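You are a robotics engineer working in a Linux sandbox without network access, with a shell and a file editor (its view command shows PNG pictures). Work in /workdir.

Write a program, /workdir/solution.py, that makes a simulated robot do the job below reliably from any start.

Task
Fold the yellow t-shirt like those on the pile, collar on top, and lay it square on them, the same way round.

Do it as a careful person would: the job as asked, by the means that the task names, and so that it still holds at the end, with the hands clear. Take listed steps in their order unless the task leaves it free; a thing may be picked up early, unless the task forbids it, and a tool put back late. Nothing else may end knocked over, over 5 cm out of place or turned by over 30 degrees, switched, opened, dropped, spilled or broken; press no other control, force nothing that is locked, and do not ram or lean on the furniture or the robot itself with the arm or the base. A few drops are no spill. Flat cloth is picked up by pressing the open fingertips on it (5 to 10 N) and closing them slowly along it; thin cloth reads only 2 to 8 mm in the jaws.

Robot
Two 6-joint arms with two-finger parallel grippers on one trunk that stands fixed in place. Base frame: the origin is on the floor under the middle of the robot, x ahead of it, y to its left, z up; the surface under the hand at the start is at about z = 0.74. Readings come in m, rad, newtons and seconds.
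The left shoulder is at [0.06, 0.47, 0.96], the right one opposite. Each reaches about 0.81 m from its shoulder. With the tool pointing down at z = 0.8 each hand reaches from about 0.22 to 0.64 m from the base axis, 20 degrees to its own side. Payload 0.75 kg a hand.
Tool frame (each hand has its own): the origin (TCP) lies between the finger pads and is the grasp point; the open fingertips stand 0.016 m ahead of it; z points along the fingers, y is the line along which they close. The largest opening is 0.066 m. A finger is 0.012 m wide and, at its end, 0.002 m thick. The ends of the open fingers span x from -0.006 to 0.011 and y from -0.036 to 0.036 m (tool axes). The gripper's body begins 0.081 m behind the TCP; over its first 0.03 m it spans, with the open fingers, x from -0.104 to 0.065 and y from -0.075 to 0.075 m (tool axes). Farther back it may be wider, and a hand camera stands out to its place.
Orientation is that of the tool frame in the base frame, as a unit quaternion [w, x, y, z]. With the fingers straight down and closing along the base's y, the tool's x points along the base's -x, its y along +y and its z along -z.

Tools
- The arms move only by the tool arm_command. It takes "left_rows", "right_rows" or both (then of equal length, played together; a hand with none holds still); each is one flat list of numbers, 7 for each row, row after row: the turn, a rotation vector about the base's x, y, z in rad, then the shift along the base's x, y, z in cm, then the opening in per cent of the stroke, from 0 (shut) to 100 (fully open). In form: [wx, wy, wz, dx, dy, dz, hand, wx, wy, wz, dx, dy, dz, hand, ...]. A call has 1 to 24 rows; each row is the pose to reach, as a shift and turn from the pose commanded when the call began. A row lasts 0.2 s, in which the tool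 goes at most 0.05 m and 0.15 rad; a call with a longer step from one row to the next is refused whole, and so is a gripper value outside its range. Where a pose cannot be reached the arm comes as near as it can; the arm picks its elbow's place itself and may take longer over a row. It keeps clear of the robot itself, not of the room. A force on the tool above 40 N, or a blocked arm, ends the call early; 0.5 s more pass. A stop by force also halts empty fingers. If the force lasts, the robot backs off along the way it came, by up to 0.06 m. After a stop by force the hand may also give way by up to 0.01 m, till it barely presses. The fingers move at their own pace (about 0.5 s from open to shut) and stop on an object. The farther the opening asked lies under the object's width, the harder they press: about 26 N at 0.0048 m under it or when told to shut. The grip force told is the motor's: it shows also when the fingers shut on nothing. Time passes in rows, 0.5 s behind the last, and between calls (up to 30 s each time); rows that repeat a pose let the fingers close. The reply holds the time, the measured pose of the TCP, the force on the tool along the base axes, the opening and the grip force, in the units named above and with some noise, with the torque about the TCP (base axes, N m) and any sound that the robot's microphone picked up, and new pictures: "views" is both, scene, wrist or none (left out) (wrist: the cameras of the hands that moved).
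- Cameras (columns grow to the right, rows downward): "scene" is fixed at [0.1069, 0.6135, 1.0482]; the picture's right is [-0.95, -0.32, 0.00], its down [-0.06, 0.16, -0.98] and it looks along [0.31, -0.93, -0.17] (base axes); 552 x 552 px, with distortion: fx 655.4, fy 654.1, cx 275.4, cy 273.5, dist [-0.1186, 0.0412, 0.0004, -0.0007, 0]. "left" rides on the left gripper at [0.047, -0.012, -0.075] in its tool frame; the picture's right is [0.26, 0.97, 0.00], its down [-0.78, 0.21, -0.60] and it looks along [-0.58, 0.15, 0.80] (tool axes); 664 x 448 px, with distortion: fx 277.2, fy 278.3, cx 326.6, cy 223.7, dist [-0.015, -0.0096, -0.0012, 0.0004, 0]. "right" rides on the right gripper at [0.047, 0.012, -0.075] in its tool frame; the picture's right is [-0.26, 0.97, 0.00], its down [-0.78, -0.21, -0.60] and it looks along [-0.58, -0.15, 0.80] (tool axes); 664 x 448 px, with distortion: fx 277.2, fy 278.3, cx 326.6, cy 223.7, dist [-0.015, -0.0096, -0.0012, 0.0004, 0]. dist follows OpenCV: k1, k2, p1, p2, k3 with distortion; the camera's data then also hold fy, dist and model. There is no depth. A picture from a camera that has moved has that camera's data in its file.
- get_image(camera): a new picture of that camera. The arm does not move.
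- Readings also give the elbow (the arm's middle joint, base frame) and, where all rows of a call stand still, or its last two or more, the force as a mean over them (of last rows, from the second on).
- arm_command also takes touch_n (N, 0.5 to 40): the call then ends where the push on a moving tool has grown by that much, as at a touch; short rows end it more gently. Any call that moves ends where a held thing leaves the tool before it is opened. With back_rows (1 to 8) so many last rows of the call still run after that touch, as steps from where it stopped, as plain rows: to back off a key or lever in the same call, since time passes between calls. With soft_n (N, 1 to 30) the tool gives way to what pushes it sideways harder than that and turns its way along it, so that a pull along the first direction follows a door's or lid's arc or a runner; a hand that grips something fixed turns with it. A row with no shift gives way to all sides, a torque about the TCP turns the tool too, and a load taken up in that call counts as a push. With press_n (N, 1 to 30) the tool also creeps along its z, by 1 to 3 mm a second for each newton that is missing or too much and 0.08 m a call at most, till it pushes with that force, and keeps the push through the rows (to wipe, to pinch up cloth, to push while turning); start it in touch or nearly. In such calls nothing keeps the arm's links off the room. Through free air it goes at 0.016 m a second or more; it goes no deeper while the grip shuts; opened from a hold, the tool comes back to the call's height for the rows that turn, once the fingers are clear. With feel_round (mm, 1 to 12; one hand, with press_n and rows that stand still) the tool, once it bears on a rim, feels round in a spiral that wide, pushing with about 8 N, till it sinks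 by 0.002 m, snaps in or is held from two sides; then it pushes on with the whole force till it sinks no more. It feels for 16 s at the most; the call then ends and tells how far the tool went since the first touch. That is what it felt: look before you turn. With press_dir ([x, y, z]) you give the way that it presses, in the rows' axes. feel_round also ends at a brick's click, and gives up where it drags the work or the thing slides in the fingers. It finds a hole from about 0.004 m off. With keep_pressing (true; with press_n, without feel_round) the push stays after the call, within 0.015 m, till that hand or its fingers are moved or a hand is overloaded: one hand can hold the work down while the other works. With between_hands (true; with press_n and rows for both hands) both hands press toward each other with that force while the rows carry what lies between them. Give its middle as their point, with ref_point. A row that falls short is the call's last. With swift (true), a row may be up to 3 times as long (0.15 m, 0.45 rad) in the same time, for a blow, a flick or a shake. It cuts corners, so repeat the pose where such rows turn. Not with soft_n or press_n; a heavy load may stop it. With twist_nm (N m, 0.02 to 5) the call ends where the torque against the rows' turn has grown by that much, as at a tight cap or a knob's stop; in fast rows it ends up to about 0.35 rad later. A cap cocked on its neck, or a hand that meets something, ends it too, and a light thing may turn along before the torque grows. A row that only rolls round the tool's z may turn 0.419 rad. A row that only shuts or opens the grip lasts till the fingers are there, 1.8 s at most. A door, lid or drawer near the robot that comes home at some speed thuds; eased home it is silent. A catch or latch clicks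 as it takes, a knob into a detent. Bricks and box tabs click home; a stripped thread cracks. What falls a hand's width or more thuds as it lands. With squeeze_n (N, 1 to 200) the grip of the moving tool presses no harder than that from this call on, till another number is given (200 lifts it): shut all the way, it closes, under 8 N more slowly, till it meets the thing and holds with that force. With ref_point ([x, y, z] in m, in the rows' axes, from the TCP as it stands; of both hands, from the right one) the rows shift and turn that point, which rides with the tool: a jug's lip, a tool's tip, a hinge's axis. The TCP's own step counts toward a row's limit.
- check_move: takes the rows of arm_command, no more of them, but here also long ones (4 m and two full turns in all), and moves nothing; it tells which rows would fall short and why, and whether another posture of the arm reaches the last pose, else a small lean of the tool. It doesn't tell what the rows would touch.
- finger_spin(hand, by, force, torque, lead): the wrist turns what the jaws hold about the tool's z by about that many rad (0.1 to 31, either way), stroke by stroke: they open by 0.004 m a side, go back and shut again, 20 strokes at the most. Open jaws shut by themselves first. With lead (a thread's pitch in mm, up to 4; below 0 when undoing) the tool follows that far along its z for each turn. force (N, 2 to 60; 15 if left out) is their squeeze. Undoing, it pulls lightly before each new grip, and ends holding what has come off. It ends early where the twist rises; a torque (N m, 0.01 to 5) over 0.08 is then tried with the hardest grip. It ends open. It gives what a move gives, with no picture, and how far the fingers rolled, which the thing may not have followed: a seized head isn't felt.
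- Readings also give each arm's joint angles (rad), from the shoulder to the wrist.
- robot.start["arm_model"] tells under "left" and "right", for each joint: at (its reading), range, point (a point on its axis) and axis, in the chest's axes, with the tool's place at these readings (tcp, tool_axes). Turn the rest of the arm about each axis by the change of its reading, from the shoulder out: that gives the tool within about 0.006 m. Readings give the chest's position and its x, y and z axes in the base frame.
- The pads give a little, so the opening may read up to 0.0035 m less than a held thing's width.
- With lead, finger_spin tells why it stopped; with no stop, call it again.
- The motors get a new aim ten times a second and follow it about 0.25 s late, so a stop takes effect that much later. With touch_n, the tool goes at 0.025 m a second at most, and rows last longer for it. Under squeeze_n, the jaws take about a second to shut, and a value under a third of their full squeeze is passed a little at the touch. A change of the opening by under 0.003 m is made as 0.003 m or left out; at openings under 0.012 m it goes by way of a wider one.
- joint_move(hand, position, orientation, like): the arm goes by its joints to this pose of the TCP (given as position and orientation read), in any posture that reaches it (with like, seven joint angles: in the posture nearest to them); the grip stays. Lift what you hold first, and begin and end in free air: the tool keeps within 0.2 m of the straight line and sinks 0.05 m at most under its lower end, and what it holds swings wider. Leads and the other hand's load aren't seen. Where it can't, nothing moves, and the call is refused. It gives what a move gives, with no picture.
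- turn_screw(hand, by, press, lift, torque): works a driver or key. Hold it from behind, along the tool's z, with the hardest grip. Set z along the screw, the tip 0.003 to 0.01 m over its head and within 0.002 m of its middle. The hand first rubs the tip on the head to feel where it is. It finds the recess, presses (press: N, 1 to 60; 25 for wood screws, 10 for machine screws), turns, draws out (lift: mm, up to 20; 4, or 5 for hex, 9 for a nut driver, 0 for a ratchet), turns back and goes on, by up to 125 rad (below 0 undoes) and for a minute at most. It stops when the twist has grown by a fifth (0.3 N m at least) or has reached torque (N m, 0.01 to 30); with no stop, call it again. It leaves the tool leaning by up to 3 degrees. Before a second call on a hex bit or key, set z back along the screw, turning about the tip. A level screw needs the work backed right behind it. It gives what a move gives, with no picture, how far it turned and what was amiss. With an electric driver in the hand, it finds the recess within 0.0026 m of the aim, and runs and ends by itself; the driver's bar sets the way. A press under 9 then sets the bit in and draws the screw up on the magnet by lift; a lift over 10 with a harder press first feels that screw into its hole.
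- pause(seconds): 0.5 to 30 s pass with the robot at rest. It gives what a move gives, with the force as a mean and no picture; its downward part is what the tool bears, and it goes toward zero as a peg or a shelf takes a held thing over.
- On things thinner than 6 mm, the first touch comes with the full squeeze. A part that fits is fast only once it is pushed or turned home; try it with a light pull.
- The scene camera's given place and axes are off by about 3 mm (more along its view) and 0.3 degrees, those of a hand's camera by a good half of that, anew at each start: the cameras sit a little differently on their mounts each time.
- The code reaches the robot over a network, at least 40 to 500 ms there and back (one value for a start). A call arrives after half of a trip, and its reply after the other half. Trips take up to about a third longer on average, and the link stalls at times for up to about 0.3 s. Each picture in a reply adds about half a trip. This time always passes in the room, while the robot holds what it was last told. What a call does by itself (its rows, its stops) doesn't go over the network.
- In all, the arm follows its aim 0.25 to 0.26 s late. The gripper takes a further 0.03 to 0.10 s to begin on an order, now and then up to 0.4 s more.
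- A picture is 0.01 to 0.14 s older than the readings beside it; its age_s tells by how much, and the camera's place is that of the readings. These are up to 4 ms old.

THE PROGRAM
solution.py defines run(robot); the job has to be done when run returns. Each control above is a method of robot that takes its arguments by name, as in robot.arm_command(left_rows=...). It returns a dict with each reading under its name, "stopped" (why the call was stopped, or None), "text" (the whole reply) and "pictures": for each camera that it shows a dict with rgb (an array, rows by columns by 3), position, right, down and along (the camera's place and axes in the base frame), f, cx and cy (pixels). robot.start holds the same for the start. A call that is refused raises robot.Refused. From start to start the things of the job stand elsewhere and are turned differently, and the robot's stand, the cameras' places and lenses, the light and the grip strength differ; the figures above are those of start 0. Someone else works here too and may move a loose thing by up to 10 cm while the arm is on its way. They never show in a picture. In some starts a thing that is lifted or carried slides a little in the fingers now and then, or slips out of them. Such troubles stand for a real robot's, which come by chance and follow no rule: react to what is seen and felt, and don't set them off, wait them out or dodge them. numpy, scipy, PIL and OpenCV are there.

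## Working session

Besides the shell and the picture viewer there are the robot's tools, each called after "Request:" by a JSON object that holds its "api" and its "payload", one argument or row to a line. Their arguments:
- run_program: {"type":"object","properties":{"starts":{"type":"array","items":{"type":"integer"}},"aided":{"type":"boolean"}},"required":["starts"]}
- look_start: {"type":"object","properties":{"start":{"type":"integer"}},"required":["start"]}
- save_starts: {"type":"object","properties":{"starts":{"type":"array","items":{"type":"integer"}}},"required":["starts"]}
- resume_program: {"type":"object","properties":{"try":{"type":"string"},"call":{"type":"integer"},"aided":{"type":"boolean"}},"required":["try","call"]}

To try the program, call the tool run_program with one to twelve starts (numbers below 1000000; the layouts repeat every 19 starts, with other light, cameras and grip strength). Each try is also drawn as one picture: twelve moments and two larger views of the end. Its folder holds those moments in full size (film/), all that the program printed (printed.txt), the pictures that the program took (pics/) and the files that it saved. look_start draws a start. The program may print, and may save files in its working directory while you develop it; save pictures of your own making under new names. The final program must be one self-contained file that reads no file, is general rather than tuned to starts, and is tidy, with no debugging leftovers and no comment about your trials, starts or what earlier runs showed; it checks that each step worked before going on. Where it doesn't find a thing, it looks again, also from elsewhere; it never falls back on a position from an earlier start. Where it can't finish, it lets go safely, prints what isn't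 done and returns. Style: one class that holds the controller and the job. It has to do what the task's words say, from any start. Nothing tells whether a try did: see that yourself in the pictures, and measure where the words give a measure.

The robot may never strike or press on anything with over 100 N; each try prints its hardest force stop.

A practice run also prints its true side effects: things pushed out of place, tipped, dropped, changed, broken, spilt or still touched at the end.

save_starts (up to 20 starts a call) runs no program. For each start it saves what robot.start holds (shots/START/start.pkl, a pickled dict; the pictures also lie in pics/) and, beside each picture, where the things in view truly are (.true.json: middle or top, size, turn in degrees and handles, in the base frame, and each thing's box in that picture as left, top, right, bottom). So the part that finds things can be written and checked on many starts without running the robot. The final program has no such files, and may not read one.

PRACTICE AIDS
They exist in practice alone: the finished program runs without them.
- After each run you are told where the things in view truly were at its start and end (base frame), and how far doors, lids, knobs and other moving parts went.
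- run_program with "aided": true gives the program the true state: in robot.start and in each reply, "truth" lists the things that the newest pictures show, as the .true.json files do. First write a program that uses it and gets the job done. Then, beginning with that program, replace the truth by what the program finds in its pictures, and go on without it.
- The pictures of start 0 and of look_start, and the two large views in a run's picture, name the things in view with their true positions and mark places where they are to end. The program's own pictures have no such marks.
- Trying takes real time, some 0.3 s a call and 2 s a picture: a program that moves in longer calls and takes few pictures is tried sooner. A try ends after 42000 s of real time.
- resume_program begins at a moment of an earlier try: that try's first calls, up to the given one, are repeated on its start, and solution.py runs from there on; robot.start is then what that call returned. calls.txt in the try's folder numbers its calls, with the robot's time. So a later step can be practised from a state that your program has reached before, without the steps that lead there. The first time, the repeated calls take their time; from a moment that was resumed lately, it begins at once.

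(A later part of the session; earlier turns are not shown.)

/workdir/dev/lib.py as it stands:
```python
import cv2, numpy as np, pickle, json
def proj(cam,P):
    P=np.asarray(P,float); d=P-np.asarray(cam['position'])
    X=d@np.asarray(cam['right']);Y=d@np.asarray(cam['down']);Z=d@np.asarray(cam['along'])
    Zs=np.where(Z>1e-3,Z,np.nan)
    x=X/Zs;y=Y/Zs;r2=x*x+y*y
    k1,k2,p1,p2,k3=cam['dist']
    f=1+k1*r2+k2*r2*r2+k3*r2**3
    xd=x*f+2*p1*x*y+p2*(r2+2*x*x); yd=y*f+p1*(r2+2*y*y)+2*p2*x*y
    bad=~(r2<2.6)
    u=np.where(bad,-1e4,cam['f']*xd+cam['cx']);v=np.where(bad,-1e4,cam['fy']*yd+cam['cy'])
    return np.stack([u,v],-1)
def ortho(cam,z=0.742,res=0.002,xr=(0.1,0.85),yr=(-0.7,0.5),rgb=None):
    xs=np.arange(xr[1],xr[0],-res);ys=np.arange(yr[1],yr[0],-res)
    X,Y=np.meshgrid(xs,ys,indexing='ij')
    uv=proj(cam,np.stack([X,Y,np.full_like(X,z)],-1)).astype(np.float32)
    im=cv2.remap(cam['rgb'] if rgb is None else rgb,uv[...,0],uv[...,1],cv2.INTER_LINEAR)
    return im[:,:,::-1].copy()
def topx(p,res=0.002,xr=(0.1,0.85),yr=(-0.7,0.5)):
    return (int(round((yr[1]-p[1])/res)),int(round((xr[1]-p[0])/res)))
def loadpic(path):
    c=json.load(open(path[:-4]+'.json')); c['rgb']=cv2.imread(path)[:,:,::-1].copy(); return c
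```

```bash
cd /workdir; cat dev/t13.py; cat dev/judge.py; cat dev/stages.py; cat dev/over.py; nproc; free -g
```

```text
"""sleeve tips (second, first) and hem corners in the packet's own frame by stage"""
import sys,pickle; sys.path.insert(0,'/workdir/dev')
from cal_view import *
def shirt(rep):
    s=[t for t in (rep.get('scene_truth') or [])+(rep.get('truth') or []) if t['name']=='yellow t-shirt']; return s[0] if s else None
def own(s,rough):
    F=np.r_[s['centre'][:2],rough]; c=to_frame(F,np.array(s['corners'])[:,:2]); c=c[np.argsort(np.arctan2(c[:,1],c[:,0]))]
    F[2]+=np.mean([wrap(bearing(c[1]-c[0])),wrap(bearing(c[2]-c[3])),wrap(bearing(c[2]-c[1])-90),wrap(bearing(c[3]-c[0])-90)]); return F
for r in runs(sys.argv[1]):
    L=pickle.load(open(r+'/log.pkl','rb')); T={}; line=r.split('start')[1].ljust(4)
    for i,(tag,rep,st) in enumerate(L): T.setdefault(tag,i)
    for tag in('back','hung','packet','spun','end'):
        if tag not in T: continue
        rep,st=L[T[tag]][1:]; s=shirt(rep); oc=np.array(s['own_corners'])
        F=np.array([.6,0,180]) if tag in('back','hung') else own(s,st['frame'][2]); p=np.c_[to_frame(F,oc[2:,:2]),oc[2:,2]-.74]*1e3
        line+=f" |{tag[:4]} "+' '.join('(%4.0f%5.0f%4.0f)'%tuple(x) if tag=='hung' else '(%4.0f%5.0f)'%tuple(x[:2]) for x in p)
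    print(line)
"""plain runs: the right camera's last picture in the pile's frame (found in its earlier picture from the same pose), box and +-25 mm"""
import sys,json,os; sys.path.insert(0,'/workdir/dev')
from cal_view import *
from base import PILES
S=1100
def load(p): c=json.load(open(p[:-3]+'json')); c['rgb']=cv2.imread(p); return c
def grid(half=(.15,.13)): return np.stack(np.meshgrid(np.linspace(half[0],-half[0],int(2*half[0]*S)),np.linspace(half[1],-half[1],int(2*half[1]*S)),indexing='ij'),-1)
def top(c,F,h,G=None):
    G=grid() if G is None else G; uv=proj(c,np.dstack([to_table(F,G),np.full(G.shape[:2],h)])).astype(np.float32); return cv2.remap(c['rgb'],uv[...,0],uv[...,1],cv2.INTER_CUBIC)
def mask(im):
    b,g,_=cv2.split(cv2.GaussianBlur(im.astype(np.float32),(0,0),1.5)); m=(((g-b)/np.minimum(g+b+10,280)>.22)&(g>18)).astype(np.uint8)
    cs=cv2.findContours(cv2.morphologyEx(m,cv2.MORPH_OPEN,np.ones((7,7))),cv2.RETR_EXTERNAL,cv2.CHAIN_APPROX_NONE)[0]
    mid=np.array(m.shape[::-1])/2; return min([c for c in cs if cv2.contourArea(c)>9000],key=lambda c:np.linalg.norm(c[:,0].mean(0)-mid))
def right(r): return [load(p) for p in sorted(glob.glob(r+'/pics/*_right.png'))]
def fix(r):
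    """turns the camera so that the pile, in its first picture from the pile view, lies where it truly does"""
    P=np.array(PILES[int(r.split('start')[1])%19],float); cs=right(r); last=cs[-1]; same=[c for c in cs if np.linalg.norm(np.subtract(c['position'],last['position']))<.03]
    first=same[0]; G=grid((.2,.19)); R=np.eye(3)
    def turned(c): return {**c,**{k:R@np.array(c[k]) for k in('right','down','along')}}
    for _ in range(3):
        o=cv2.convexHull(mask(top(turned(first),P,.775,G)))[:,0]; pts=G[o[:,1],o[:,0]]; (cu,cv),_,a=cv2.minAreaRect(pts.astype(np.float32)*1000)
        ray=lambda p:(lambda d:d/np.linalg.norm(d))(np.r_[p,.775]-first['position'])
        a0,a1=ray(to_table(P,np.array([cu,cv])/1000)),ray(P[:2]); R=turn(np.cross(a0,a1))@R; R=turn(a1*np.radians(wrap(a,90))*.9)@R
    return P,[turned(c) for c in same]
def draw(im,name,box=True):
    im=np.clip(im*min(2.2,235/max(np.percentile(im[...,2],97),1)),0,255).astype(np.uint8).copy(); px=lambda u,v:(int((.13-v)*S),int((.15-u)*S))
    for m,col in((0,(255,255,255)),(.025,(0,0,255)),(-.025,(0,0,255)))*box: cv2.rectangle(im,px(.1145+m,.0945+m),px(-.1145-m,-.0945-m),col,1)
    cv2.putText(im,name,(3,12),0,0.42,(255,255,255),1); return im
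def sheet(tiles,n):
    while len(tiles)%n: tiles.append(np.zeros_like(tiles[0]))
    cv2.imwrite('/workdir/dev/s.png',np.vstack([np.hstack(tiles[i:i+n]) for i in range(0,len(tiles),n)]))
if __name__=='__main__':
    tiles=[]
    for r in runs(sys.argv[1]):
        P,cs=fix(r); n=r.split('start')[1]; G=grid((.2,.19)); out=[]
        for c,h in((cs[0],.775),(cs[-1],.797)):
            o=mask(top(c,P,h,G))[:,0]; p=G[o[:,1],o[:,0]]*1000; out.append('u %4.0f..%3.0f v %4.0f..%3.0f size %3.0f x %3.0f'%(p[:,0].min(),p[:,0].max(),p[:,1].min(),p[:,1].max(),*np.ptp(p,axis=0)))
        print(n,'pile',out[0],'| end',out[1]); tiles.append(draw(top(cs[-1],P,.797),n))
    sheet(tiles,4)
"""plain runs: strip, packet, spun, laid, end"""
import sys; sys.path.insert(0,'/workdir/dev')
from judge import *
rows=[]
def gain(im): return np.clip(im*min(2.2,235/max(np.percentile(im[...,2],97),1)),0,255).astype(np.uint8)
for r in runs(sys.argv[1]):
    P,cs=fix(r); n=r.split('start')[1]; row=[]
    L=[load(p) for p in sorted(glob.glob(r+'/pics/*_left.png'))]; tab=[c for c in L if np.linalg.norm(np.subtract(c['position'],L[3]['position']))<.02]
    im=top(tab[-1],np.array([.40,0,0]),.745,grid((.27,.15))); row.append(gain(cv2.resize(im,(int(330*.15/.27),330),interpolation=cv2.INTER_AREA)))
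    row.append(draw(top(cs[1],np.array([.40,-.01,180]),.76),n+' packet',False))
    st=to_table(P,(0,.265)); row.append(draw(top(cs[2],np.r_[max(st[0],.31),st[1],P[2]],.76),'spun',False))
    row+=[draw(top(c,P,.797),t) for c,t in((cs[-2],'laid'),(cs[-1],'end'))]; rows.append(np.hstack(row))
cv2.imwrite('/workdir/dev/s.png',np.vstack(rows))
"""end view in the true pile's frame, with the pile's box (white) and +-25 mm (red); first column: the pile itself"""
import sys,pickle; sys.path.insert(0,'/workdir/dev')
from cal_view import *
S=1100; tiles=[]
def tile(L,i,pile,h,name):
    j=picture(L,i,'right'); c=dict(L[j][1]['pictures']['right']); f=restore(L,j); f.errors=L[-1][2]['errors']
    pos,ax=f.camera(f.take('right')); c.update(position=pos,right=ax[0],down=ax[1],along=ax[2])
    U,V=np.meshgrid(np.linspace(.15,-.15,int(.3*S)),np.linspace(.13,-.13,int(.26*S)),indexing='ij')
    P=to_table(pile,np.stack([U,V],-1)); uv=proj(c,np.dstack([P,np.full_like(U,h)])).astype(np.float32)
    im=cv2.remap(c['rgb'],uv[...,0],uv[...,1],cv2.INTER_CUBIC)[...,::-1]
    im=np.clip(im*min(2.2,235/max(np.percentile(im[...,2],97),1)),0,255).astype(np.uint8).copy()
    px=lambda u,v:(int((.13-v)*S),int((.15-u)*S))
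    for m,col in((0,(255,255,255)),(.025,(0,0,255)),(-.025,(0,0,255))): cv2.rectangle(im,px(.1145+m,.0945+m),px(-.1145-m,-.0945-m),col,1)
    cv2.putText(im,name,(3,12),0,0.42,(255,255,255),1); return im
for n,r in enumerate(runs(sys.argv[1])):
    L=pickle.load(open(r+'/log.pkl','rb')); t=sorted([t for t in L[0][1]['truth'] if 'folded' in t['name']],key=lambda t:-t['centre'][2])[0]
    pile=np.r_[t['centre'][:2],t['yaw']+90]
    if n<int(sys.argv[2]): tiles.append(tile(L,[i for i,x in enumerate(L) if x[0]=='spun'][-1],pile,.775,'pile'))
    tiles.append(tile(L,len(L)-1,pile,.797,r.split('start')[1]))
while len(tiles)%5: tiles.append(np.zeros_like(tiles[0]))
cv2.imwrite('/workdir/dev/s.png',np.vstack([np.hstack(tiles[i:i+5]) for i in range(0,len(tiles),5)]))
2
               total        used        free      shared  buff/cache   available
Mem:               3           0           3           0           0           3
Swap:              0           0           0
```

Request:
{"api": "run_program", "payload": {
  "starts": [114,115,116,117,118,119,120,121,122,123,124,125],
  "aided": true
}}

```text
start 114: the program ran to its end; ended at 191 s after 92 calls; force stops 0; side effects: none; picture: runs/026_start114/film.png
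truly, at the start (base frame, m): yellow t-shirt middle [0.428, -0.022, 0.742], its own corners (two of the hem, then the upper outer ends) [[0.197, -0.189, 0.742], [0.197, 0.144, 0.742], [0.543, 0.23, 0.743], [0.543, -0.274, 0.743]], the middle of its top edge [0.631, -0.022, 0.742], 100% lying open; folded yellow t-shirt middle [0.365, -0.436, 0.771], turned -89.0 degrees; folded yellow t-shirt middle [0.376, -0.443, 0.75], turned -91.0 degrees
truly, at the end (base frame, m): yellow t-shirt middle [0.359, -0.438, 0.794], its own corners (two of the hem, then the upper outer ends) [[0.451, -0.381, 0.796], [0.457, -0.46, 0.791], [0.352, -0.428, 0.786], [0.402, -0.473, 0.805]], the middle of its top edge [0.458, -0.432, 0.794], 27% lying open
The shirt lies folded on the pile.

start 115: the program ran to its end; ended at 210 s after 92 calls; force stops 0; side effects: none; picture: runs/026_start115/film.png
truly, at the start (base frame, m): yellow t-shirt middle [0.428, -0.022, 0.742], its own corners (two of the hem, then the upper outer ends) [[0.197, -0.189, 0.742], [0.197, 0.144, 0.742], [0.543, 0.23, 0.743], [0.543, -0.274, 0.743]], the middle of its top edge [0.631, -0.022, 0.742], 100% lying open; folded yellow t-shirt middle [0.428, -0.442, 0.771], turned -65.0 degrees; folded yellow t-shirt middle [0.44, -0.446, 0.75], turned -68.0 degrees
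truly, at the end (base frame, m): yellow t-shirt middle [0.423, -0.443, 0.793], its own corners (two of the hem, then the upper outer ends) [[0.493, -0.354, 0.791], [0.518, -0.433, 0.797], [0.417, -0.407, 0.789], [0.475, -0.459, 0.8]], the middle of its top edge [0.515, -0.4, 0.792], 27% lying open
The shirt lies folded on the pile.

start 116: the program ran to its end; ended at 199 s after 92 calls; force stops 0; side effects: none; picture: runs/026_start116/film.png
truly, at the start (base frame, m): yellow t-shirt middle [0.428, -0.022, 0.742], its own corners (two of the hem, then the upper outer ends) [[0.197, -0.189, 0.742], [0.197, 0.144, 0.742], [0.543, 0.23, 0.743], [0.543, -0.274, 0.743]], the middle of its top edge [0.631, -0.022, 0.742], 100% lying open; folded yellow t-shirt middle [0.326, -0.366, 0.771], turned -85.0 degrees; folded yellow t-shirt middle [0.34, -0.37, 0.75], turned -88.0 degrees
truly, at the end (base frame, m): yellow t-shirt middle [0.323, -0.371, 0.794], its own corners (two of the hem, then the upper outer ends) [[0.423, -0.319, 0.792], [0.402, -0.382, 0.801], [0.324, -0.338, 0.789], [0.357, -0.408, 0.798]], the middle of its top edge [0.423, -0.355, 0.796], 26% lying open
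The shirt lies folded on the pile.

start 117: the program ran to its end; ended at 188 s after 93 calls; force stops 0; side effects: none; picture: runs/026_start117/film.png
truly, at the start (base frame, m): yellow t-shirt middle [0.428, -0.022, 0.742], its own corners (two of the hem, then the upper outer ends) [[0.197, -0.189, 0.742], [0.197, 0.144, 0.742], [0.543, 0.23, 0.743], [0.543, -0.274, 0.743]], the middle of its top edge [0.631, -0.022, 0.742], 100% lying open; folded yellow t-shirt middle [0.39, -0.423, 0.771], turned -99.0 degrees; folded yellow t-shirt middle [0.398, -0.438, 0.75], turned -101.0 degrees
truly, at the end (base frame, m): yellow t-shirt middle [0.384, -0.422, 0.794], its own corners (two of the hem, then the upper outer ends) [[0.476, -0.379, 0.798], [0.465, -0.47, 0.802], [0.387, -0.392, 0.786], [0.424, -0.466, 0.801]], the middle of its top edge [0.485, -0.443, 0.794], 26% lying open
The shirt lies folded on the pile.

start 118: the program ran to its end; ended at 176 s after 92 calls; force stops 0; side effects: none; picture: runs/026_start118/film.png
truly, at the start (base frame, m): yellow t-shirt middle [0.428, -0.022, 0.742], its own corners (two of the hem, then the upper outer ends) [[0.197, -0.189, 0.742], [0.197, 0.144, 0.742], [0.543, 0.23, 0.743], [0.543, -0.274, 0.743]], the middle of its top edge [0.631, -0.022, 0.742], 100% lying open; folded yellow t-shirt middle [0.354, -0.459, 0.771], turned -87.0 degrees; folded yellow t-shirt middle [0.366, -0.465, 0.75], turned -90.0 degrees
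truly, at the end (base frame, m): yellow t-shirt middle [0.346, -0.455, 0.794], its own corners (two of the hem, then the upper outer ends) [[0.455, -0.408, 0.794], [0.446, -0.499, 0.802], [0.287, -0.458, 0.797], [0.377, -0.496, 0.791]], the middle of its top edge [0.45, -0.458, 0.802], 27% lying open
The shirt lies folded on the pile.

start 119: the program ran to its end; ended at 170 s after 83 calls; force stops 0; side effects: none; picture: runs/026_start119/film.png
truly, at the start (base frame, m): yellow t-shirt middle [0.428, -0.022, 0.742], its own corners (two of the hem, then the upper outer ends) [[0.197, -0.189, 0.742], [0.197, 0.144, 0.742], [0.543, 0.23, 0.743], [0.543, -0.274, 0.743]], the middle of its top edge [0.631, -0.022, 0.742], 100% lying open; folded yellow t-shirt middle [0.359, -0.391, 0.771], turned -101.0 degrees; folded yellow t-shirt middle [0.367, -0.404, 0.75], turned -104.0 degrees
truly, at the end (base frame, m): yellow t-shirt middle [0.364, -0.437, 0.768], its own corners (two of the hem, then the upper outer ends) [[0.376, -0.231, 0.757], [0.413, -0.253, 0.759], [0.295, -0.526, 0.762], [0.386, -0.553, 0.745]], the middle of its top edge [0.332, -0.612, 0.748], 47% lying open
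Not done, because the shirt has come apart on the pile: laying it on the pile, smoothing and squaring it.

start 120: the program ran to its end; ended at 181 s after 92 calls; force stops 0; side effects: none; picture: runs/026_start120/film.png
truly, at the start (base frame, m): yellow t-shirt middle [0.428, -0.022, 0.742], its own corners (two of the hem, then the upper outer ends) [[0.197, -0.189, 0.742], [0.197, 0.144, 0.742], [0.543, 0.23, 0.743], [0.543, -0.274, 0.743]], the middle of its top edge [0.631, -0.022, 0.742], 100% lying open; folded yellow t-shirt middle [0.411, -0.396, 0.771], turned -87.0 degrees; folded yellow t-shirt middle [0.423, -0.402, 0.75], turned -90.0 degrees
truly, at the end (base frame, m): yellow t-shirt middle [0.405, -0.396, 0.793], its own corners (two of the hem, then the upper outer ends) [[0.504, -0.344, 0.792], [0.51, -0.431, 0.797], [0.386, -0.392, 0.787], [0.444, -0.438, 0.798]], the middle of its top edge [0.5, -0.388, 0.797], 27% lying open
The shirt lies folded on the pile.

start 121: the program ran to its end; ended at 216 s after 92 calls; force stops 0; side effects: none; picture: runs/026_start121/film.png
truly, at the start (base frame, m): yellow t-shirt middle [0.428, -0.022, 0.742], its own corners (two of the hem, then the upper outer ends) [[0.197, -0.189, 0.742], [0.197, 0.144, 0.742], [0.543, 0.23, 0.743], [0.543, -0.274, 0.743]], the middle of its top edge [0.631, -0.022, 0.742], 100% lying open; folded yellow t-shirt middle [0.338, -0.36, 0.771], turned -90.0 degrees; folded yellow t-shirt middle [0.349, -0.369, 0.75], turned -93.0 degrees
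truly, at the end (base frame, m): yellow t-shirt middle [0.333, -0.359, 0.794], its own corners (two of the hem, then the upper outer ends) [[0.443, -0.319, 0.789], [0.427, -0.387, 0.801], [0.323, -0.342, 0.786], [0.363, -0.404, 0.801]], the middle of its top edge [0.42, -0.36, 0.791], 26% lying open
The shirt lies folded on the pile.

start 122: the program ran to its end; ended at 189 s after 96 calls; force stops 0; side effects: none; picture: runs/026_start122/film.png
truly, at the start (base frame, m): yellow t-shirt middle [0.428, -0.022, 0.742], its own corners (two of the hem, then the upper outer ends) [[0.197, -0.189, 0.742], [0.197, 0.144, 0.742], [0.543, 0.23, 0.743], [0.543, -0.274, 0.743]], the middle of its top edge [0.631, -0.022, 0.742], 100% lying open; folded yellow t-shirt middle [0.345, -0.434, 0.771], turned -113.0 degrees; folded yellow t-shirt middle [0.35, -0.44, 0.75], turned -116.0 degrees
truly, at the end (base frame, m): yellow t-shirt middle [0.332, -0.433, 0.794], its own corners (two of the hem, then the upper outer ends) [[0.472, -0.444, 0.799], [0.419, -0.522, 0.802], [0.322, -0.425, 0.786], [0.307, -0.464, 0.797]], the middle of its top edge [0.39, -0.474, 0.805], 29% lying open
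The shirt lies folded on the pile.

start 123: the program ran to its end; ended at 170 s after 88 calls; force stops 0; side effects: none; picture: runs/026_start123/film.png
truly, at the start (base frame, m): yellow t-shirt middle [0.428, -0.022, 0.742], its own corners (two of the hem, then the upper outer ends) [[0.197, -0.189, 0.742], [0.197, 0.144, 0.742], [0.543, 0.23, 0.743], [0.543, -0.274, 0.743]], the middle of its top edge [0.631, -0.022, 0.742], 100% lying open; folded yellow t-shirt middle [0.42, -0.429, 0.771], turned -78.0 degrees; folded yellow t-shirt middle [0.433, -0.428, 0.75], turned -81.0 degrees
truly, at the end (base frame, m): yellow t-shirt middle [0.401, -0.431, 0.793], its own corners (two of the hem, then the upper outer ends) [[0.525, -0.369, 0.793], [0.533, -0.452, 0.798], [0.396, -0.522, 0.799], [0.365, -0.443, 0.792]], the middle of its top edge [0.482, -0.4, 0.788], 30% lying open
The shirt lies folded on the pile.

start 124: the program ran to its end; ended at 171 s after 88 calls; force stops 0; side effects: none; picture: runs/026_start124/film.png
truly, at the start (base frame, m): yellow t-shirt middle [0.428, -0.022, 0.742], its own corners (two of the hem, then the upper outer ends) [[0.197, -0.189, 0.742], [0.197, 0.144, 0.742], [0.543, 0.23, 0.743], [0.543, -0.274, 0.743]], the middle of its top edge [0.631, -0.022, 0.742], 100% lying open; folded yellow t-shirt middle [0.378, -0.439, 0.771], turned -67.0 degrees; folded yellow t-shirt middle [0.391, -0.442, 0.75], turned -70.0 degrees
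truly, at the end (base frame, m): yellow t-shirt middle [0.372, -0.447, 0.794], its own corners (two of the hem, then the upper outer ends) [[0.465, -0.36, 0.797], [0.479, -0.438, 0.807], [0.341, -0.461, 0.787], [0.368, -0.467, 0.792]], the middle of its top edge [0.462, -0.417, 0.792], 29% lying open
The shirt lies folded on the pile.

start 125: the program ran to its end; ended at 181 s after 89 calls; force stops 0; side effects: none; picture: runs/026_start125/film.png
truly, at the start (base frame, m): yellow t-shirt middle [0.428, -0.022, 0.742], its own corners (two of the hem, then the upper outer ends) [[0.197, -0.189, 0.742], [0.197, 0.144, 0.742], [0.543, 0.23, 0.743], [0.543, -0.274, 0.743]], the middle of its top edge [0.631, -0.022, 0.742], 100% lying open; folded yellow t-shirt middle [0.36, -0.429, 0.771], turned -96.0 degrees
truly, at the end (base frame, m): yellow t-shirt middle [0.345, -0.423, 0.795], its own corners (two of the hem, then the upper outer ends) [[0.48, -0.387, 0.796], [0.465, -0.48, 0.808], [0.309, -0.405, 0.787], [0.326, -0.432, 0.802]], the middle of its top edge [0.415, -0.453, 0.789], 28% lying open
The shirt lies folded on the pile.
```

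```bash
cd /workdir; export OMP_NUM_THREADS=1; cp dev/core.py dev/core_026.py; python3 dev/t13.py '026_*'; python3 dev/over.py '026_*' 3; cat runs/026_start119/notes.txt
```

```text
114  |back (  53   33) (  74  -53) |hung ( 166   22   5) ( 200  -44  34) |pack (  -9   14) (  40  -46) |spun (  -8   13) (  39  -46) |end (  -6   11) (  38  -41)
115  |back (  51   13) (  65  -47) |hung ( 169   39  13) ( 197  -40  31) |pack (   6   34) (  40  -39) |spun (   8   35) (  39  -38) |end (  12   35) (  39  -38)
116  |back (  38   24) (  74  -66) |hung ( 162   37  10) ( 180  -52  25) |pack (   2   34) (  31  -48) |spun (   3   32) (  30  -45) |end (   6   32) (  28  -42)
117  |back (  64   72) (  58  -49) |hung ( 162   32  12) ( 202  -40  37) |pack (  -3   27) (  47  -42) |spun (  -0   25) (  46  -42) |end (   0   30) (  44  -40)
118  |back (  71   58) (  82  -47) |hung ( 124   36  18) ( 175  -30  28) |pack ( -66    4) (  22  -37) |spun ( -69    1) (  22  -39) |end ( -59    2) (  28  -43)
119  |back (  76   66) (  76  -56) |hung ( 222   52  25) ( 212  -48   8) |pack ( -65   42) ( -58  -52) |spun ( -44  -63) (  43  -89) |end ( -50 -101) (  44 -110)
120  |back (  67   65) (  70  -45) |hung ( 142   23   5) ( 186  -40  20) |pack ( -20    3) (  36  -43) |spun ( -20    3) (  35  -44) |end ( -19    6) (  35  -46)
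121  |back (  58   59) (  72  -59) |hung ( 150   28   7) ( 191  -40  21) |pack ( -17   14) (  34  -44) |spun ( -16   13) (  32  -42) |end ( -10   17) (  30  -45)
122  |back (  77   64) (  75  -60) |hung (  59   53 137) (  39  -56 145) |pack ( -18    6) ( -11  -36) |spun ( -19    7) ( -11  -37) |end ( -12    3) (  -9  -39)
123  |back (  82   70) (  75  -52) |hung (  89   36 121) (  39  -49 151) |pack ( -29  -86) ( -44   -8) |spun ( -28  -86) ( -43   -5) |end ( -24  -88) ( -38   -4)
124  |back (  72   65) (  53   -8) |hung (  57   28 107) (  55  -22 153) |pack ( -39    5) ( -11  -18) |spun ( -40    5) ( -13  -17) |end ( -34   -0) ( -12  -17)
125  |back (  74   72) (  47  -13) |hung (  60   67 143) (  33   -9 168) |pack ( -55   21) ( -28  -13) |spun ( -55   21) ( -32  -12) |end ( -37   15) ( -18  -11)
cal t=10 [0.741,0.196,-0.023,-0.072] pile [0.361,-0.393,-11.334,0.226,0.183,0.032] key 5 
slid t=28 [0.283,-0.004,0.837] None
pinch1 t=38 [0.0058,0.0024]
side1 t=48 [0.279,-0.015,1.68] [0.256,0.253,0.249,0.33,0.268] None
pinch2 t=58 [0.005,0.0034]
side2 t=68 [0.279,-0.015,1.68] [0.18,0.177,0.178,0.179,0.18] None
back t=80 [0.398,-0.005,0.228,0.428,0.179] None
pinch3 t=91 [0.0064,0.0061]
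laid t=95 [0.003,0.0027]
hung t=100 [0.003,0.0027]
laid2 t=102 [0.003,0.0027]
packet t=110 [0.248,-0.007,180.435,0.182,0.188] None
spun t=132 [0.435,-0.056,-40.997,0.19,0.301] [0.361,-0.393,-11.49] the packet won't turn the pile's way round
spun2 t=146 [0.413,-0.073,-26.531,0.194,0.287] [0.361,-0.393,-11.361] None
pinch4 t=155 [0.0112]
lay1 t=156 [0.0104]
lay2 t=161 [0.0104]
sq1 t=167 apart
withdraw t=167 run Trouble('the shirt has come apart on the pile')
end t=170 
```

View /workdir/dev/s.png

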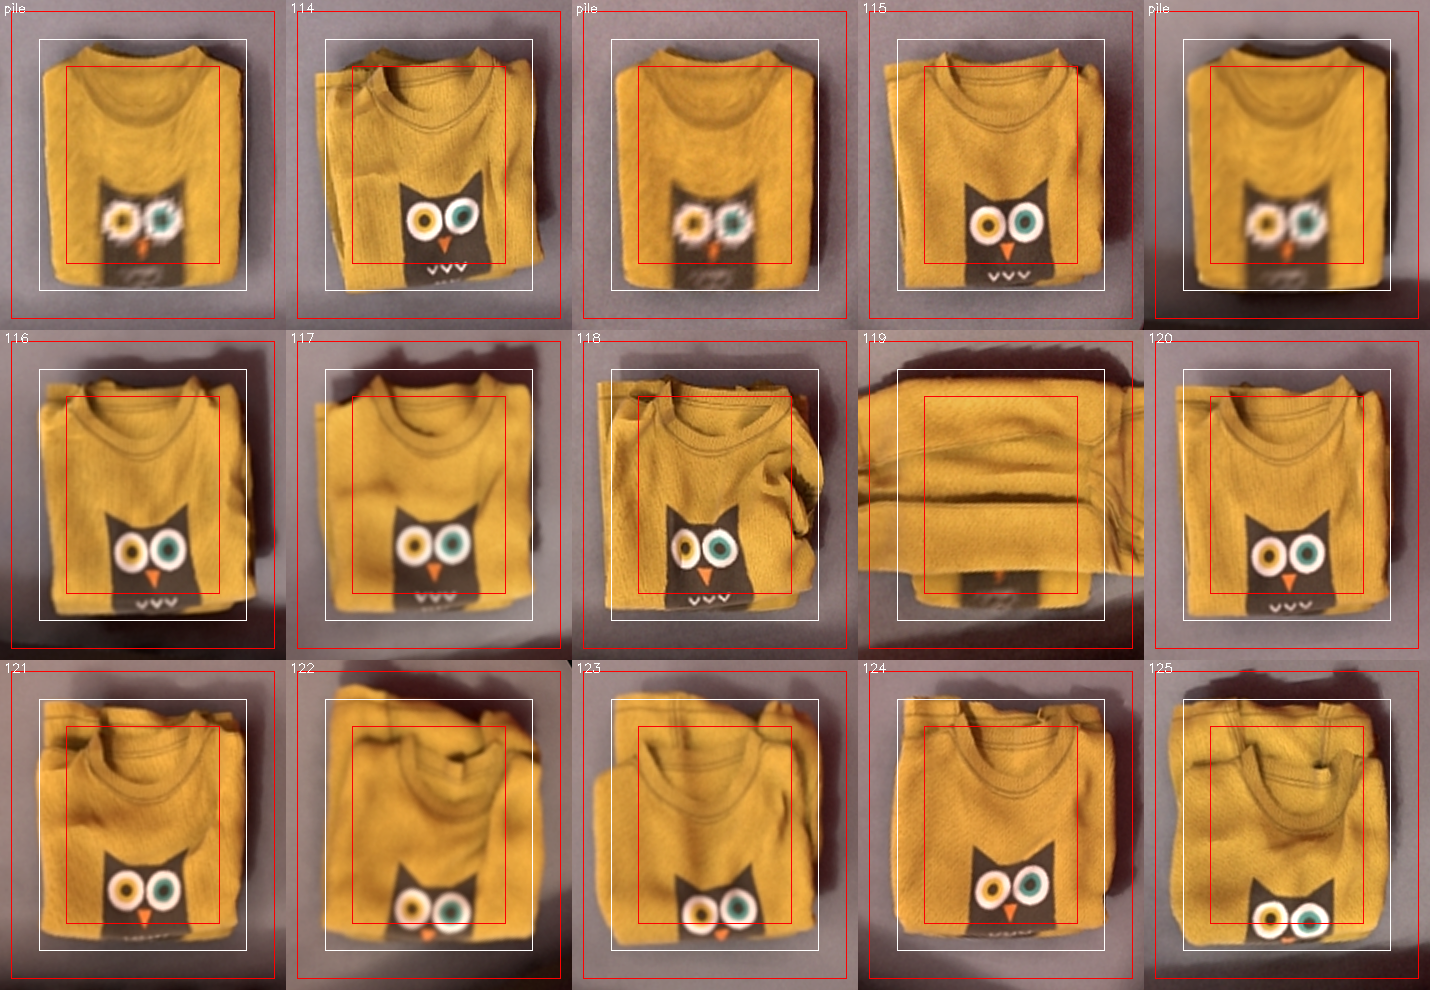

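```bash
cd /workdir; export OMP_NUM_THREADS=1; cat dev/cal_view.py; for k in 114 115 116 117 118 119 120 121; do echo == $k; grep -h "^back\|^pinch[3-9]\|^laid\|^hung\|^packet\|^spun\|^lay\|^sq" runs/026_start$k/notes.txt | tr '\n' ';' | cut -c1-520; echo; done
```

```text
"""calibrated top views: cal_view.py runglob H tag:cam:x0,x1,y0,y1[:height] ... [/n]"""
import sys,pickle,glob,re; sys.path.insert(0,'/workdir/dev')
from core import *
from lib import proj
class R: pass
def restore(L,i):
    r=R(); r.start=L[0][1]; f=ShirtFolder(r); tag,rep,st=L[i]; f.reading.update(rep)
    for k in('errors','table','frame','shape'):
        if k in st: setattr(f,k,st[k])
    return f
def runs(g): return sorted([r for x in g.split(',') for r in glob.glob('/workdir/runs/'+x)],key=lambda s:(s[:17],int(re.findall(r'start(\d+)',s)[0])))
def picture(L,i,cam):
    """the newest picture of cam at or before entry i, with the entry that took it"""
    for j in range(i,-1,-1):
        if cam in (L[j][1].get('pictures') or {}) and (cam=='scene' or L[j][0] in('call','start')): return j
if __name__=='__main__':
    H=int(sys.argv[2]); specs=[a for a in sys.argv[3:] if not a.startswith('/')]; per=int(([a[1:] for a in sys.argv[3:] if a.startswith('/')] or [1])[0]); rows=[]
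    for r in runs(sys.argv[1]):
        L=pickle.load(open(r+'/log.pkl','rb')); row=[]
        for sp in specs:
            a=sp.split(':'); idx=[i for i,x in enumerate(L) if x[0]==a[0]]; cam=a[1]; box=a[2] if len(a)>2 else ''
            if box=='pile': p=L[idx[-1] if idx else -1][2]['pile']['frame']; box=f"{p[0]-.17},{p[0]+.17},{p[1]-.15},{p[1]+.15}"
            if box and box[0]!='p': x0,x1,y0,y1=map(float,box.split(',')); W=int(H*(y1-y0)/(x1-x0))
            elif box: l,t,rr,b=map(int,box[1:].split(',')); W=int(H*(rr-l)/(b-t))
            else: W=H if cam=='scene' else int(H*1.48)
            im=np.zeros((H,W,3),np.uint8)
            if idx:
                j=picture(L,idx[-1],cam); c=dict(L[j][1]['pictures'][cam]); im=c['rgb']
                if box and box[0]!='p':
                    f=restore(L,j); f.errors=L[idx[-1]][2]['errors']
                    if cam!='scene': pos,ax=f.camera(f.take(cam)); c.update(position=pos,right=ax[0],down=ax[1],along=ax[2])
                    X,Y=np.meshgrid(np.linspace(x1,x0,2*H),np.linspace(y1,y0,2*W),indexing='ij')
                    uv=proj(c,np.stack([X,Y,np.full_like(X,.74+(float(a[3]) if len(a)>3 else .008))],-1)).astype(np.float32); im=cv2.remap(im,uv[...,0],uv[...,1],cv2.INTER_CUBIC)
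                elif box: im=im[t:b,l:rr]
                elif cam!='scene': im=im[::-1,::-1]
                im=cv2.resize(np.ascontiguousarray(im[...,::-1]),(W,H),interpolation=cv2.INTER_AREA if im.shape[0]>H else cv2.INTER_CUBIC)
                im=np.clip(im*min(2.2,235/max(np.percentile(im[...,2],97),1)),0,255).astype(np.uint8)
            cv2.putText(im,r.split('start')[1]+' '+a[0],(3,12),0,0.42,(255,255,255),1); row.append(im)
        rows.append(np.hstack(row))
    while len(rows)%per: rows.append(np.zeros_like(rows[0]))
    cv2.imwrite('/workdir/dev/s.png',np.vstack([np.hstack(rows[i:i+per]) for i in range(0,len(rows),per)]))
== 114
back t=83 [0.398,-0.005,0.06,0.42,0.176] None;pinch3 t=95 [0.0041,0.0034];laid t=98 [0.0038,0.0032];hung t=104 [0.0038,0.0032];laid2 t=106 [0.0038,0.0032];packet t=113 [0.375,-0.009,179.988,0.204,0.194] None;spun t=134 [0.361,-0.178,-1.492,0.204,0.19] [0.364,-0.439,1.798] None;pinch4 t=144 [0.0085];lay1 t=146 [0.0077];lay2 t=150 [0.0077];sq1 t=156 [-0.002,0.0,5.0];sq2 t=190 [-0.002,0.0,5.0];

== 115
back t=90 [0.401,-0.005,0.116,0.424,0.177] None;pinch3 t=103 [0.0059,0.0029];laid t=107 [0.0032,0.0027];hung t=114 [0.0032,0.0027];laid2 t=116 [0.0032,0.0027];packet t=124 [0.38,-0.006,180.815,0.208,0.192] None;spun t=146 [0.323,-0.211,17.783,0.209,0.184] [0.426,-0.446,25.232] None;pinch4 t=159 [0.0078];lay1 t=160 [0.0076];lay2 t=164 [0.0076];sq1 t=172 [0.004,0.008,4.0];sq2 t=208 [0.004,0.01,5.0];

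== 116
back t=88 [0.403,-0.0,2.08,0.422,0.175] None;pinch3 t=100 [0.005,0.0042];laid t=104 [0.0029,0.0039];hung t=110 [0.0027,0.0036];laid2 t=112 [0.0027,0.0037];packet t=120 [0.374,-0.005,179.951,0.205,0.192] None;spun t=140 [0.315,-0.115,5.083,0.207,0.189] [0.321,-0.369,4.707] None;pinch4 t=152 [0.0084];lay1 t=153 [0.0083];lay2 t=157 [0.0083];sq1 t=164 [0.006,0.002,3.0];sq2 t=198 [0.004,0.002,4.0];

== 117
back t=82 [0.405,-0.004,-0.791,0.421,0.171] None;pinch3 t=94 [0.004,0.0046];laid t=98 [0.0036,0.0042];hung t=104 [0.0036,0.004];laid2 t=106 [0.0036,0.0042];packet t=113 [0.379,-0.005,180.714,0.208,0.195] None;spun t=135 [0.433,-0.167,-4.52,0.21,0.192] [0.392,-0.423,-8.513] None;pinch4 t=145 [0.0083];lay1 t=146 [0.0081];lay2 t=150 [0.0081];sq1 t=157 [0.004,0.0,2.0];sq2 t=187 [0.004,0.0,2.0];

== 118
back t=78 [0.399,-0.004,0.367,0.427,0.18] None;pinch3 t=89 [0.0044,0.003];laid t=92 [0.0023,0.0028];hung t=98 [0.0021,0.0028];laid2 t=100 [0.0021,0.0028];packet t=106 [0.351,-0.005,182.835,0.201,0.203] None;spun t=126 [0.344,-0.2,6.08,0.204,0.195] [0.352,-0.461,2.883] None;pinch4 t=136 [0.0067];lay1 t=137 [0.0064];lay2 t=141 [0.0064];sq1 t=147 [0.004,0.01,2.0];sq2 t=176 [0.004,0.01,2.0];

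== 119
back t=80 [0.398,-0.005,0.228,0.428,0.179] None;pinch3 t=91 [0.0064,0.0061];laid t=95 [0.003,0.0027];hung t=100 [0.003,0.0027];laid2 t=102 [0.003,0.0027];packet t=110 [0.248,-0.007,180.435,0.182,0.188] None;spun t=132 [0.435,-0.056,-40.997,0.19,0.301] [0.361,-0.393,-11.49] the packet won't turn the pile's way round;spun2 t=146 [0.413,-0.073,-26.531,0.194,0.287] [0.361,-0.393,-11.361] None;pinch4 t=155 [0.0112];lay1 t=156 [0.0104];lay2 t=161 [0.0104];sq1 t=167 apart;

== 120
back t=80 [0.399,-0.005,0.369,0.426,0.178] None;pinch3 t=91 [0.005,0.0059];laid t=94 [0.0045,0.0029];hung t=100 [0.0042,0.0029];laid2 t=102 [0.0042,0.0027];packet t=109 [0.344,-0.006,179.323,0.205,0.194] None;spun t=129 [0.4,-0.14,0.826,0.205,0.193] [0.408,-0.398,3.279] None;pinch4 t=140 [0.0083];lay1 t=141 [0.008];lay2 t=145 [0.008];sq1 t=151 [0.002,0.008,3.0];sq2 t=181 [0.002,0.008,3.0];

== 121
back t=94 [0.401,-0.006,0.369,0.423,0.171] None;pinch3 t=107 [0.0065,0.0056];laid t=111 [0.0056,0.0034];hung t=118 [0.0056,0.0034];laid2 t=120 [0.0056,0.0034];packet t=129 [0.324,-0.005,177.065,0.207,0.197] None;spun t=152 [0.354,-0.101,-1.492,0.208,0.196] [0.336,-0.363,-0.716] None;pinch4 t=165 [0.0071];lay1 t=166 [0.0068];lay2 t=170 [0.0068];sq1 t=178 [0.008,0.012,-1.0];sq2 t=214 [0.008,0.012,0.0];
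```

```bash
cd /workdir; export OMP_NUM_THREADS=1; python3 dev/cal_view.py '026_start11[4-9]' 300 back:left:.16,.66,-.14,.14 hung:left:.2,.6,-.15,.15 hung:right:.2,.6,-.15,.15 packet:right:.2,.55,-.145,.135:.02 /1; sed -n '/== pinch3/,/== packet/p' runs/026_start119/trace.txt | cut -c1-170
```

```text
== pinch3 t=91 [0.0064,0.0061]
t=94.7 real=1530 rows=14 {} stop=None
   l tip=[0.357 0.071 0.019] aim-p=[-4.  4.  3.] dR=[ 1.  0. -0.] F=[1.1, -0.4, 2.4] w=0.003
   r tip=[ 0.357 -0.082  0.02 ] aim-p=[-3. -2.  2.] dR=[-0.  0. -0.] F=[1.0, 1.0, 2.6] w=0.0027
== laid t=95 [0.003,0.0027]
t=95.5 real=1566 rows=1 {} stop=None
   l tip=[0.352 0.076 0.014] aim-p=[ 1. -2.  8.] dR=[-0. -1. -0.] F=[3.0, -3.1, -3.8] w=0.003
   r tip=[ 0.355 -0.085  0.017] aim-p=[-1.  1.  5.] dR=[ 0. -0.  0.] F=[1.2, 2.0, -1.4] w=0.0027
t=96.9 real=1625 rows=4 {'press_n': 3, 'press_dir': [0, 0, -1]} stop=None
   l tip=[0.353 0.075 0.015] aim-p=[ 0. -0. -5.] dR=[0. 0. 0.] F=[0.9, 0.1, 2.3] w=0.003
   r tip=[ 0.354 -0.084  0.014] aim-p=[ 0. -0. -5.] dR=[ 0. -0. -0.] F=[-0.5, -0.5, 2.7] w=0.0027
t=98.7 real=1705 rows=6 {'press_n': 3, 'press_dir': [0, 0, -1]} stop=None
   l tip=[0.446 0.072 0.005] aim-p=[ 7.  3. -5.] dR=[ 0. -0.  0.] F=[-7.0, 5.4, 6.5] w=0.003
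   r tip=[ 0.447 -0.082  0.005] aim-p=[ 7. -2. -5.] dR=[-0. -0. -1.] F=[-7.2, -3.3, 6.0] w=0.0027
t=100.5 real=1819 rows=6 {'views': 'wrist'} stop=None
   l tip=[0.38  0.08  0.042] aim-p=[-2. -5. 12.] dR=[-2. -1. -0.] F=[5.9, -6.2, -4.1] w=0.003
   r tip=[ 0.381 -0.088  0.043] aim-p=[-2.  4. 12.] dR=[ 1. -1.  0.] F=[7.2, 6.0, -4.3] w=0.0027
== hung t=100 [0.003,0.0027]
t=102.3 real=1907 rows=5 {} stop=None
   l tip=[0.259 0.072 0.033] aim-p=[-7. -3. -1.] dR=[-0.  0. -0.] F=[0.8, -1.1, 1.6] w=0.003
   r tip=[ 0.259 -0.093  0.033] aim-p=[-6.  2. -1.] dR=[0. 0. 0.] F=[1.3, 1.5, 1.2] w=0.0027
== laid2 t=102 [0.003,0.0027]
t=103.1 real=1944 rows=1 {} stop=None
   l tip=[0.255 0.07  0.032] aim-p=[-3. -1.  0.] dR=[-0.  0. -1.] F=[2.3, -1.2, 1.4] w=0.003
   r tip=[ 0.253 -0.089  0.033] aim-p=[-1. -1. -1.] dR=[-0.  0.  0.] F=[0.7, 1.2, 1.9] w=0.0027
t=104.3 real=1994 rows=9 {} stop=None
   l tip=[0.254 0.071 0.031] aim-p=[0. 0. 0.] dR=[0. 0. 0.] F=[1.3, -2.5, 0.7] w=0.0301
   r tip=[ 0.247 -0.094  0.029] aim-p=[0. 0. 0.] dR=[0. 0. 0.] F=[2.7, 2.8, -3.9] w=0.0301
   TEXT ["left hand out of reach, approached as far as the arm can: row 2 (row 2: the arm would meet the robot's body; short by 0.005 m and 0.0 rad)"]
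t=105.2 real=2029 rows=7 {} stop=None
   l tip=[0.254 0.071 0.031] aim-p=[0. 0. 0.] dR=[0. 0. 0.] F=[1.8, -1.9, 0.7] w=0.0301
   r tip=[ 0.237 -0.093  0.042] aim-p=[0. 0. 0.] dR=[0. 0. 0.] F=[4.5, 4.6, -5.0] w=0.0301
   TEXT ["left hand out of reach, approached as far as the arm can: row 1 (row 1: the arm would meet the robot's body; short by 0.021 m and 0.0 rad)"]
t=107.0 real=2084 rows=6 {} stop=None
   l tip=[0.292 0.169 0.129] aim-p=[-0.  1.  3.] dR=[-0. -1.  0.] F=[4.7, -4.4, -2.8] w=0.039
   r tip=[ 0.293 -0.189  0.133] aim-p=[ 0. -0. -1.] dR=[-1.  0.  1.] F=[2.6, 2.0, -4.4] w=0.0402
t=110.2 real=2094 rows=13 {'views': 'wrist'} stop=None
   l tip=[0.377 0.187 0.469] aim-p=[-3.  1.  1.] dR=[-0. -1. -0.] F=[-8.3, 1.6, -6.3] w=0.0638
   r tip=[ 0.362 -0.341  0.484] aim-p=[-4. -3. -4.] dR=[-1. -0.  1.] F=[-5.5, 1.6, -6.7] w=0.0642
== packet t=110 [0.248,-0.007,180.435,0.182,0.188] None
```

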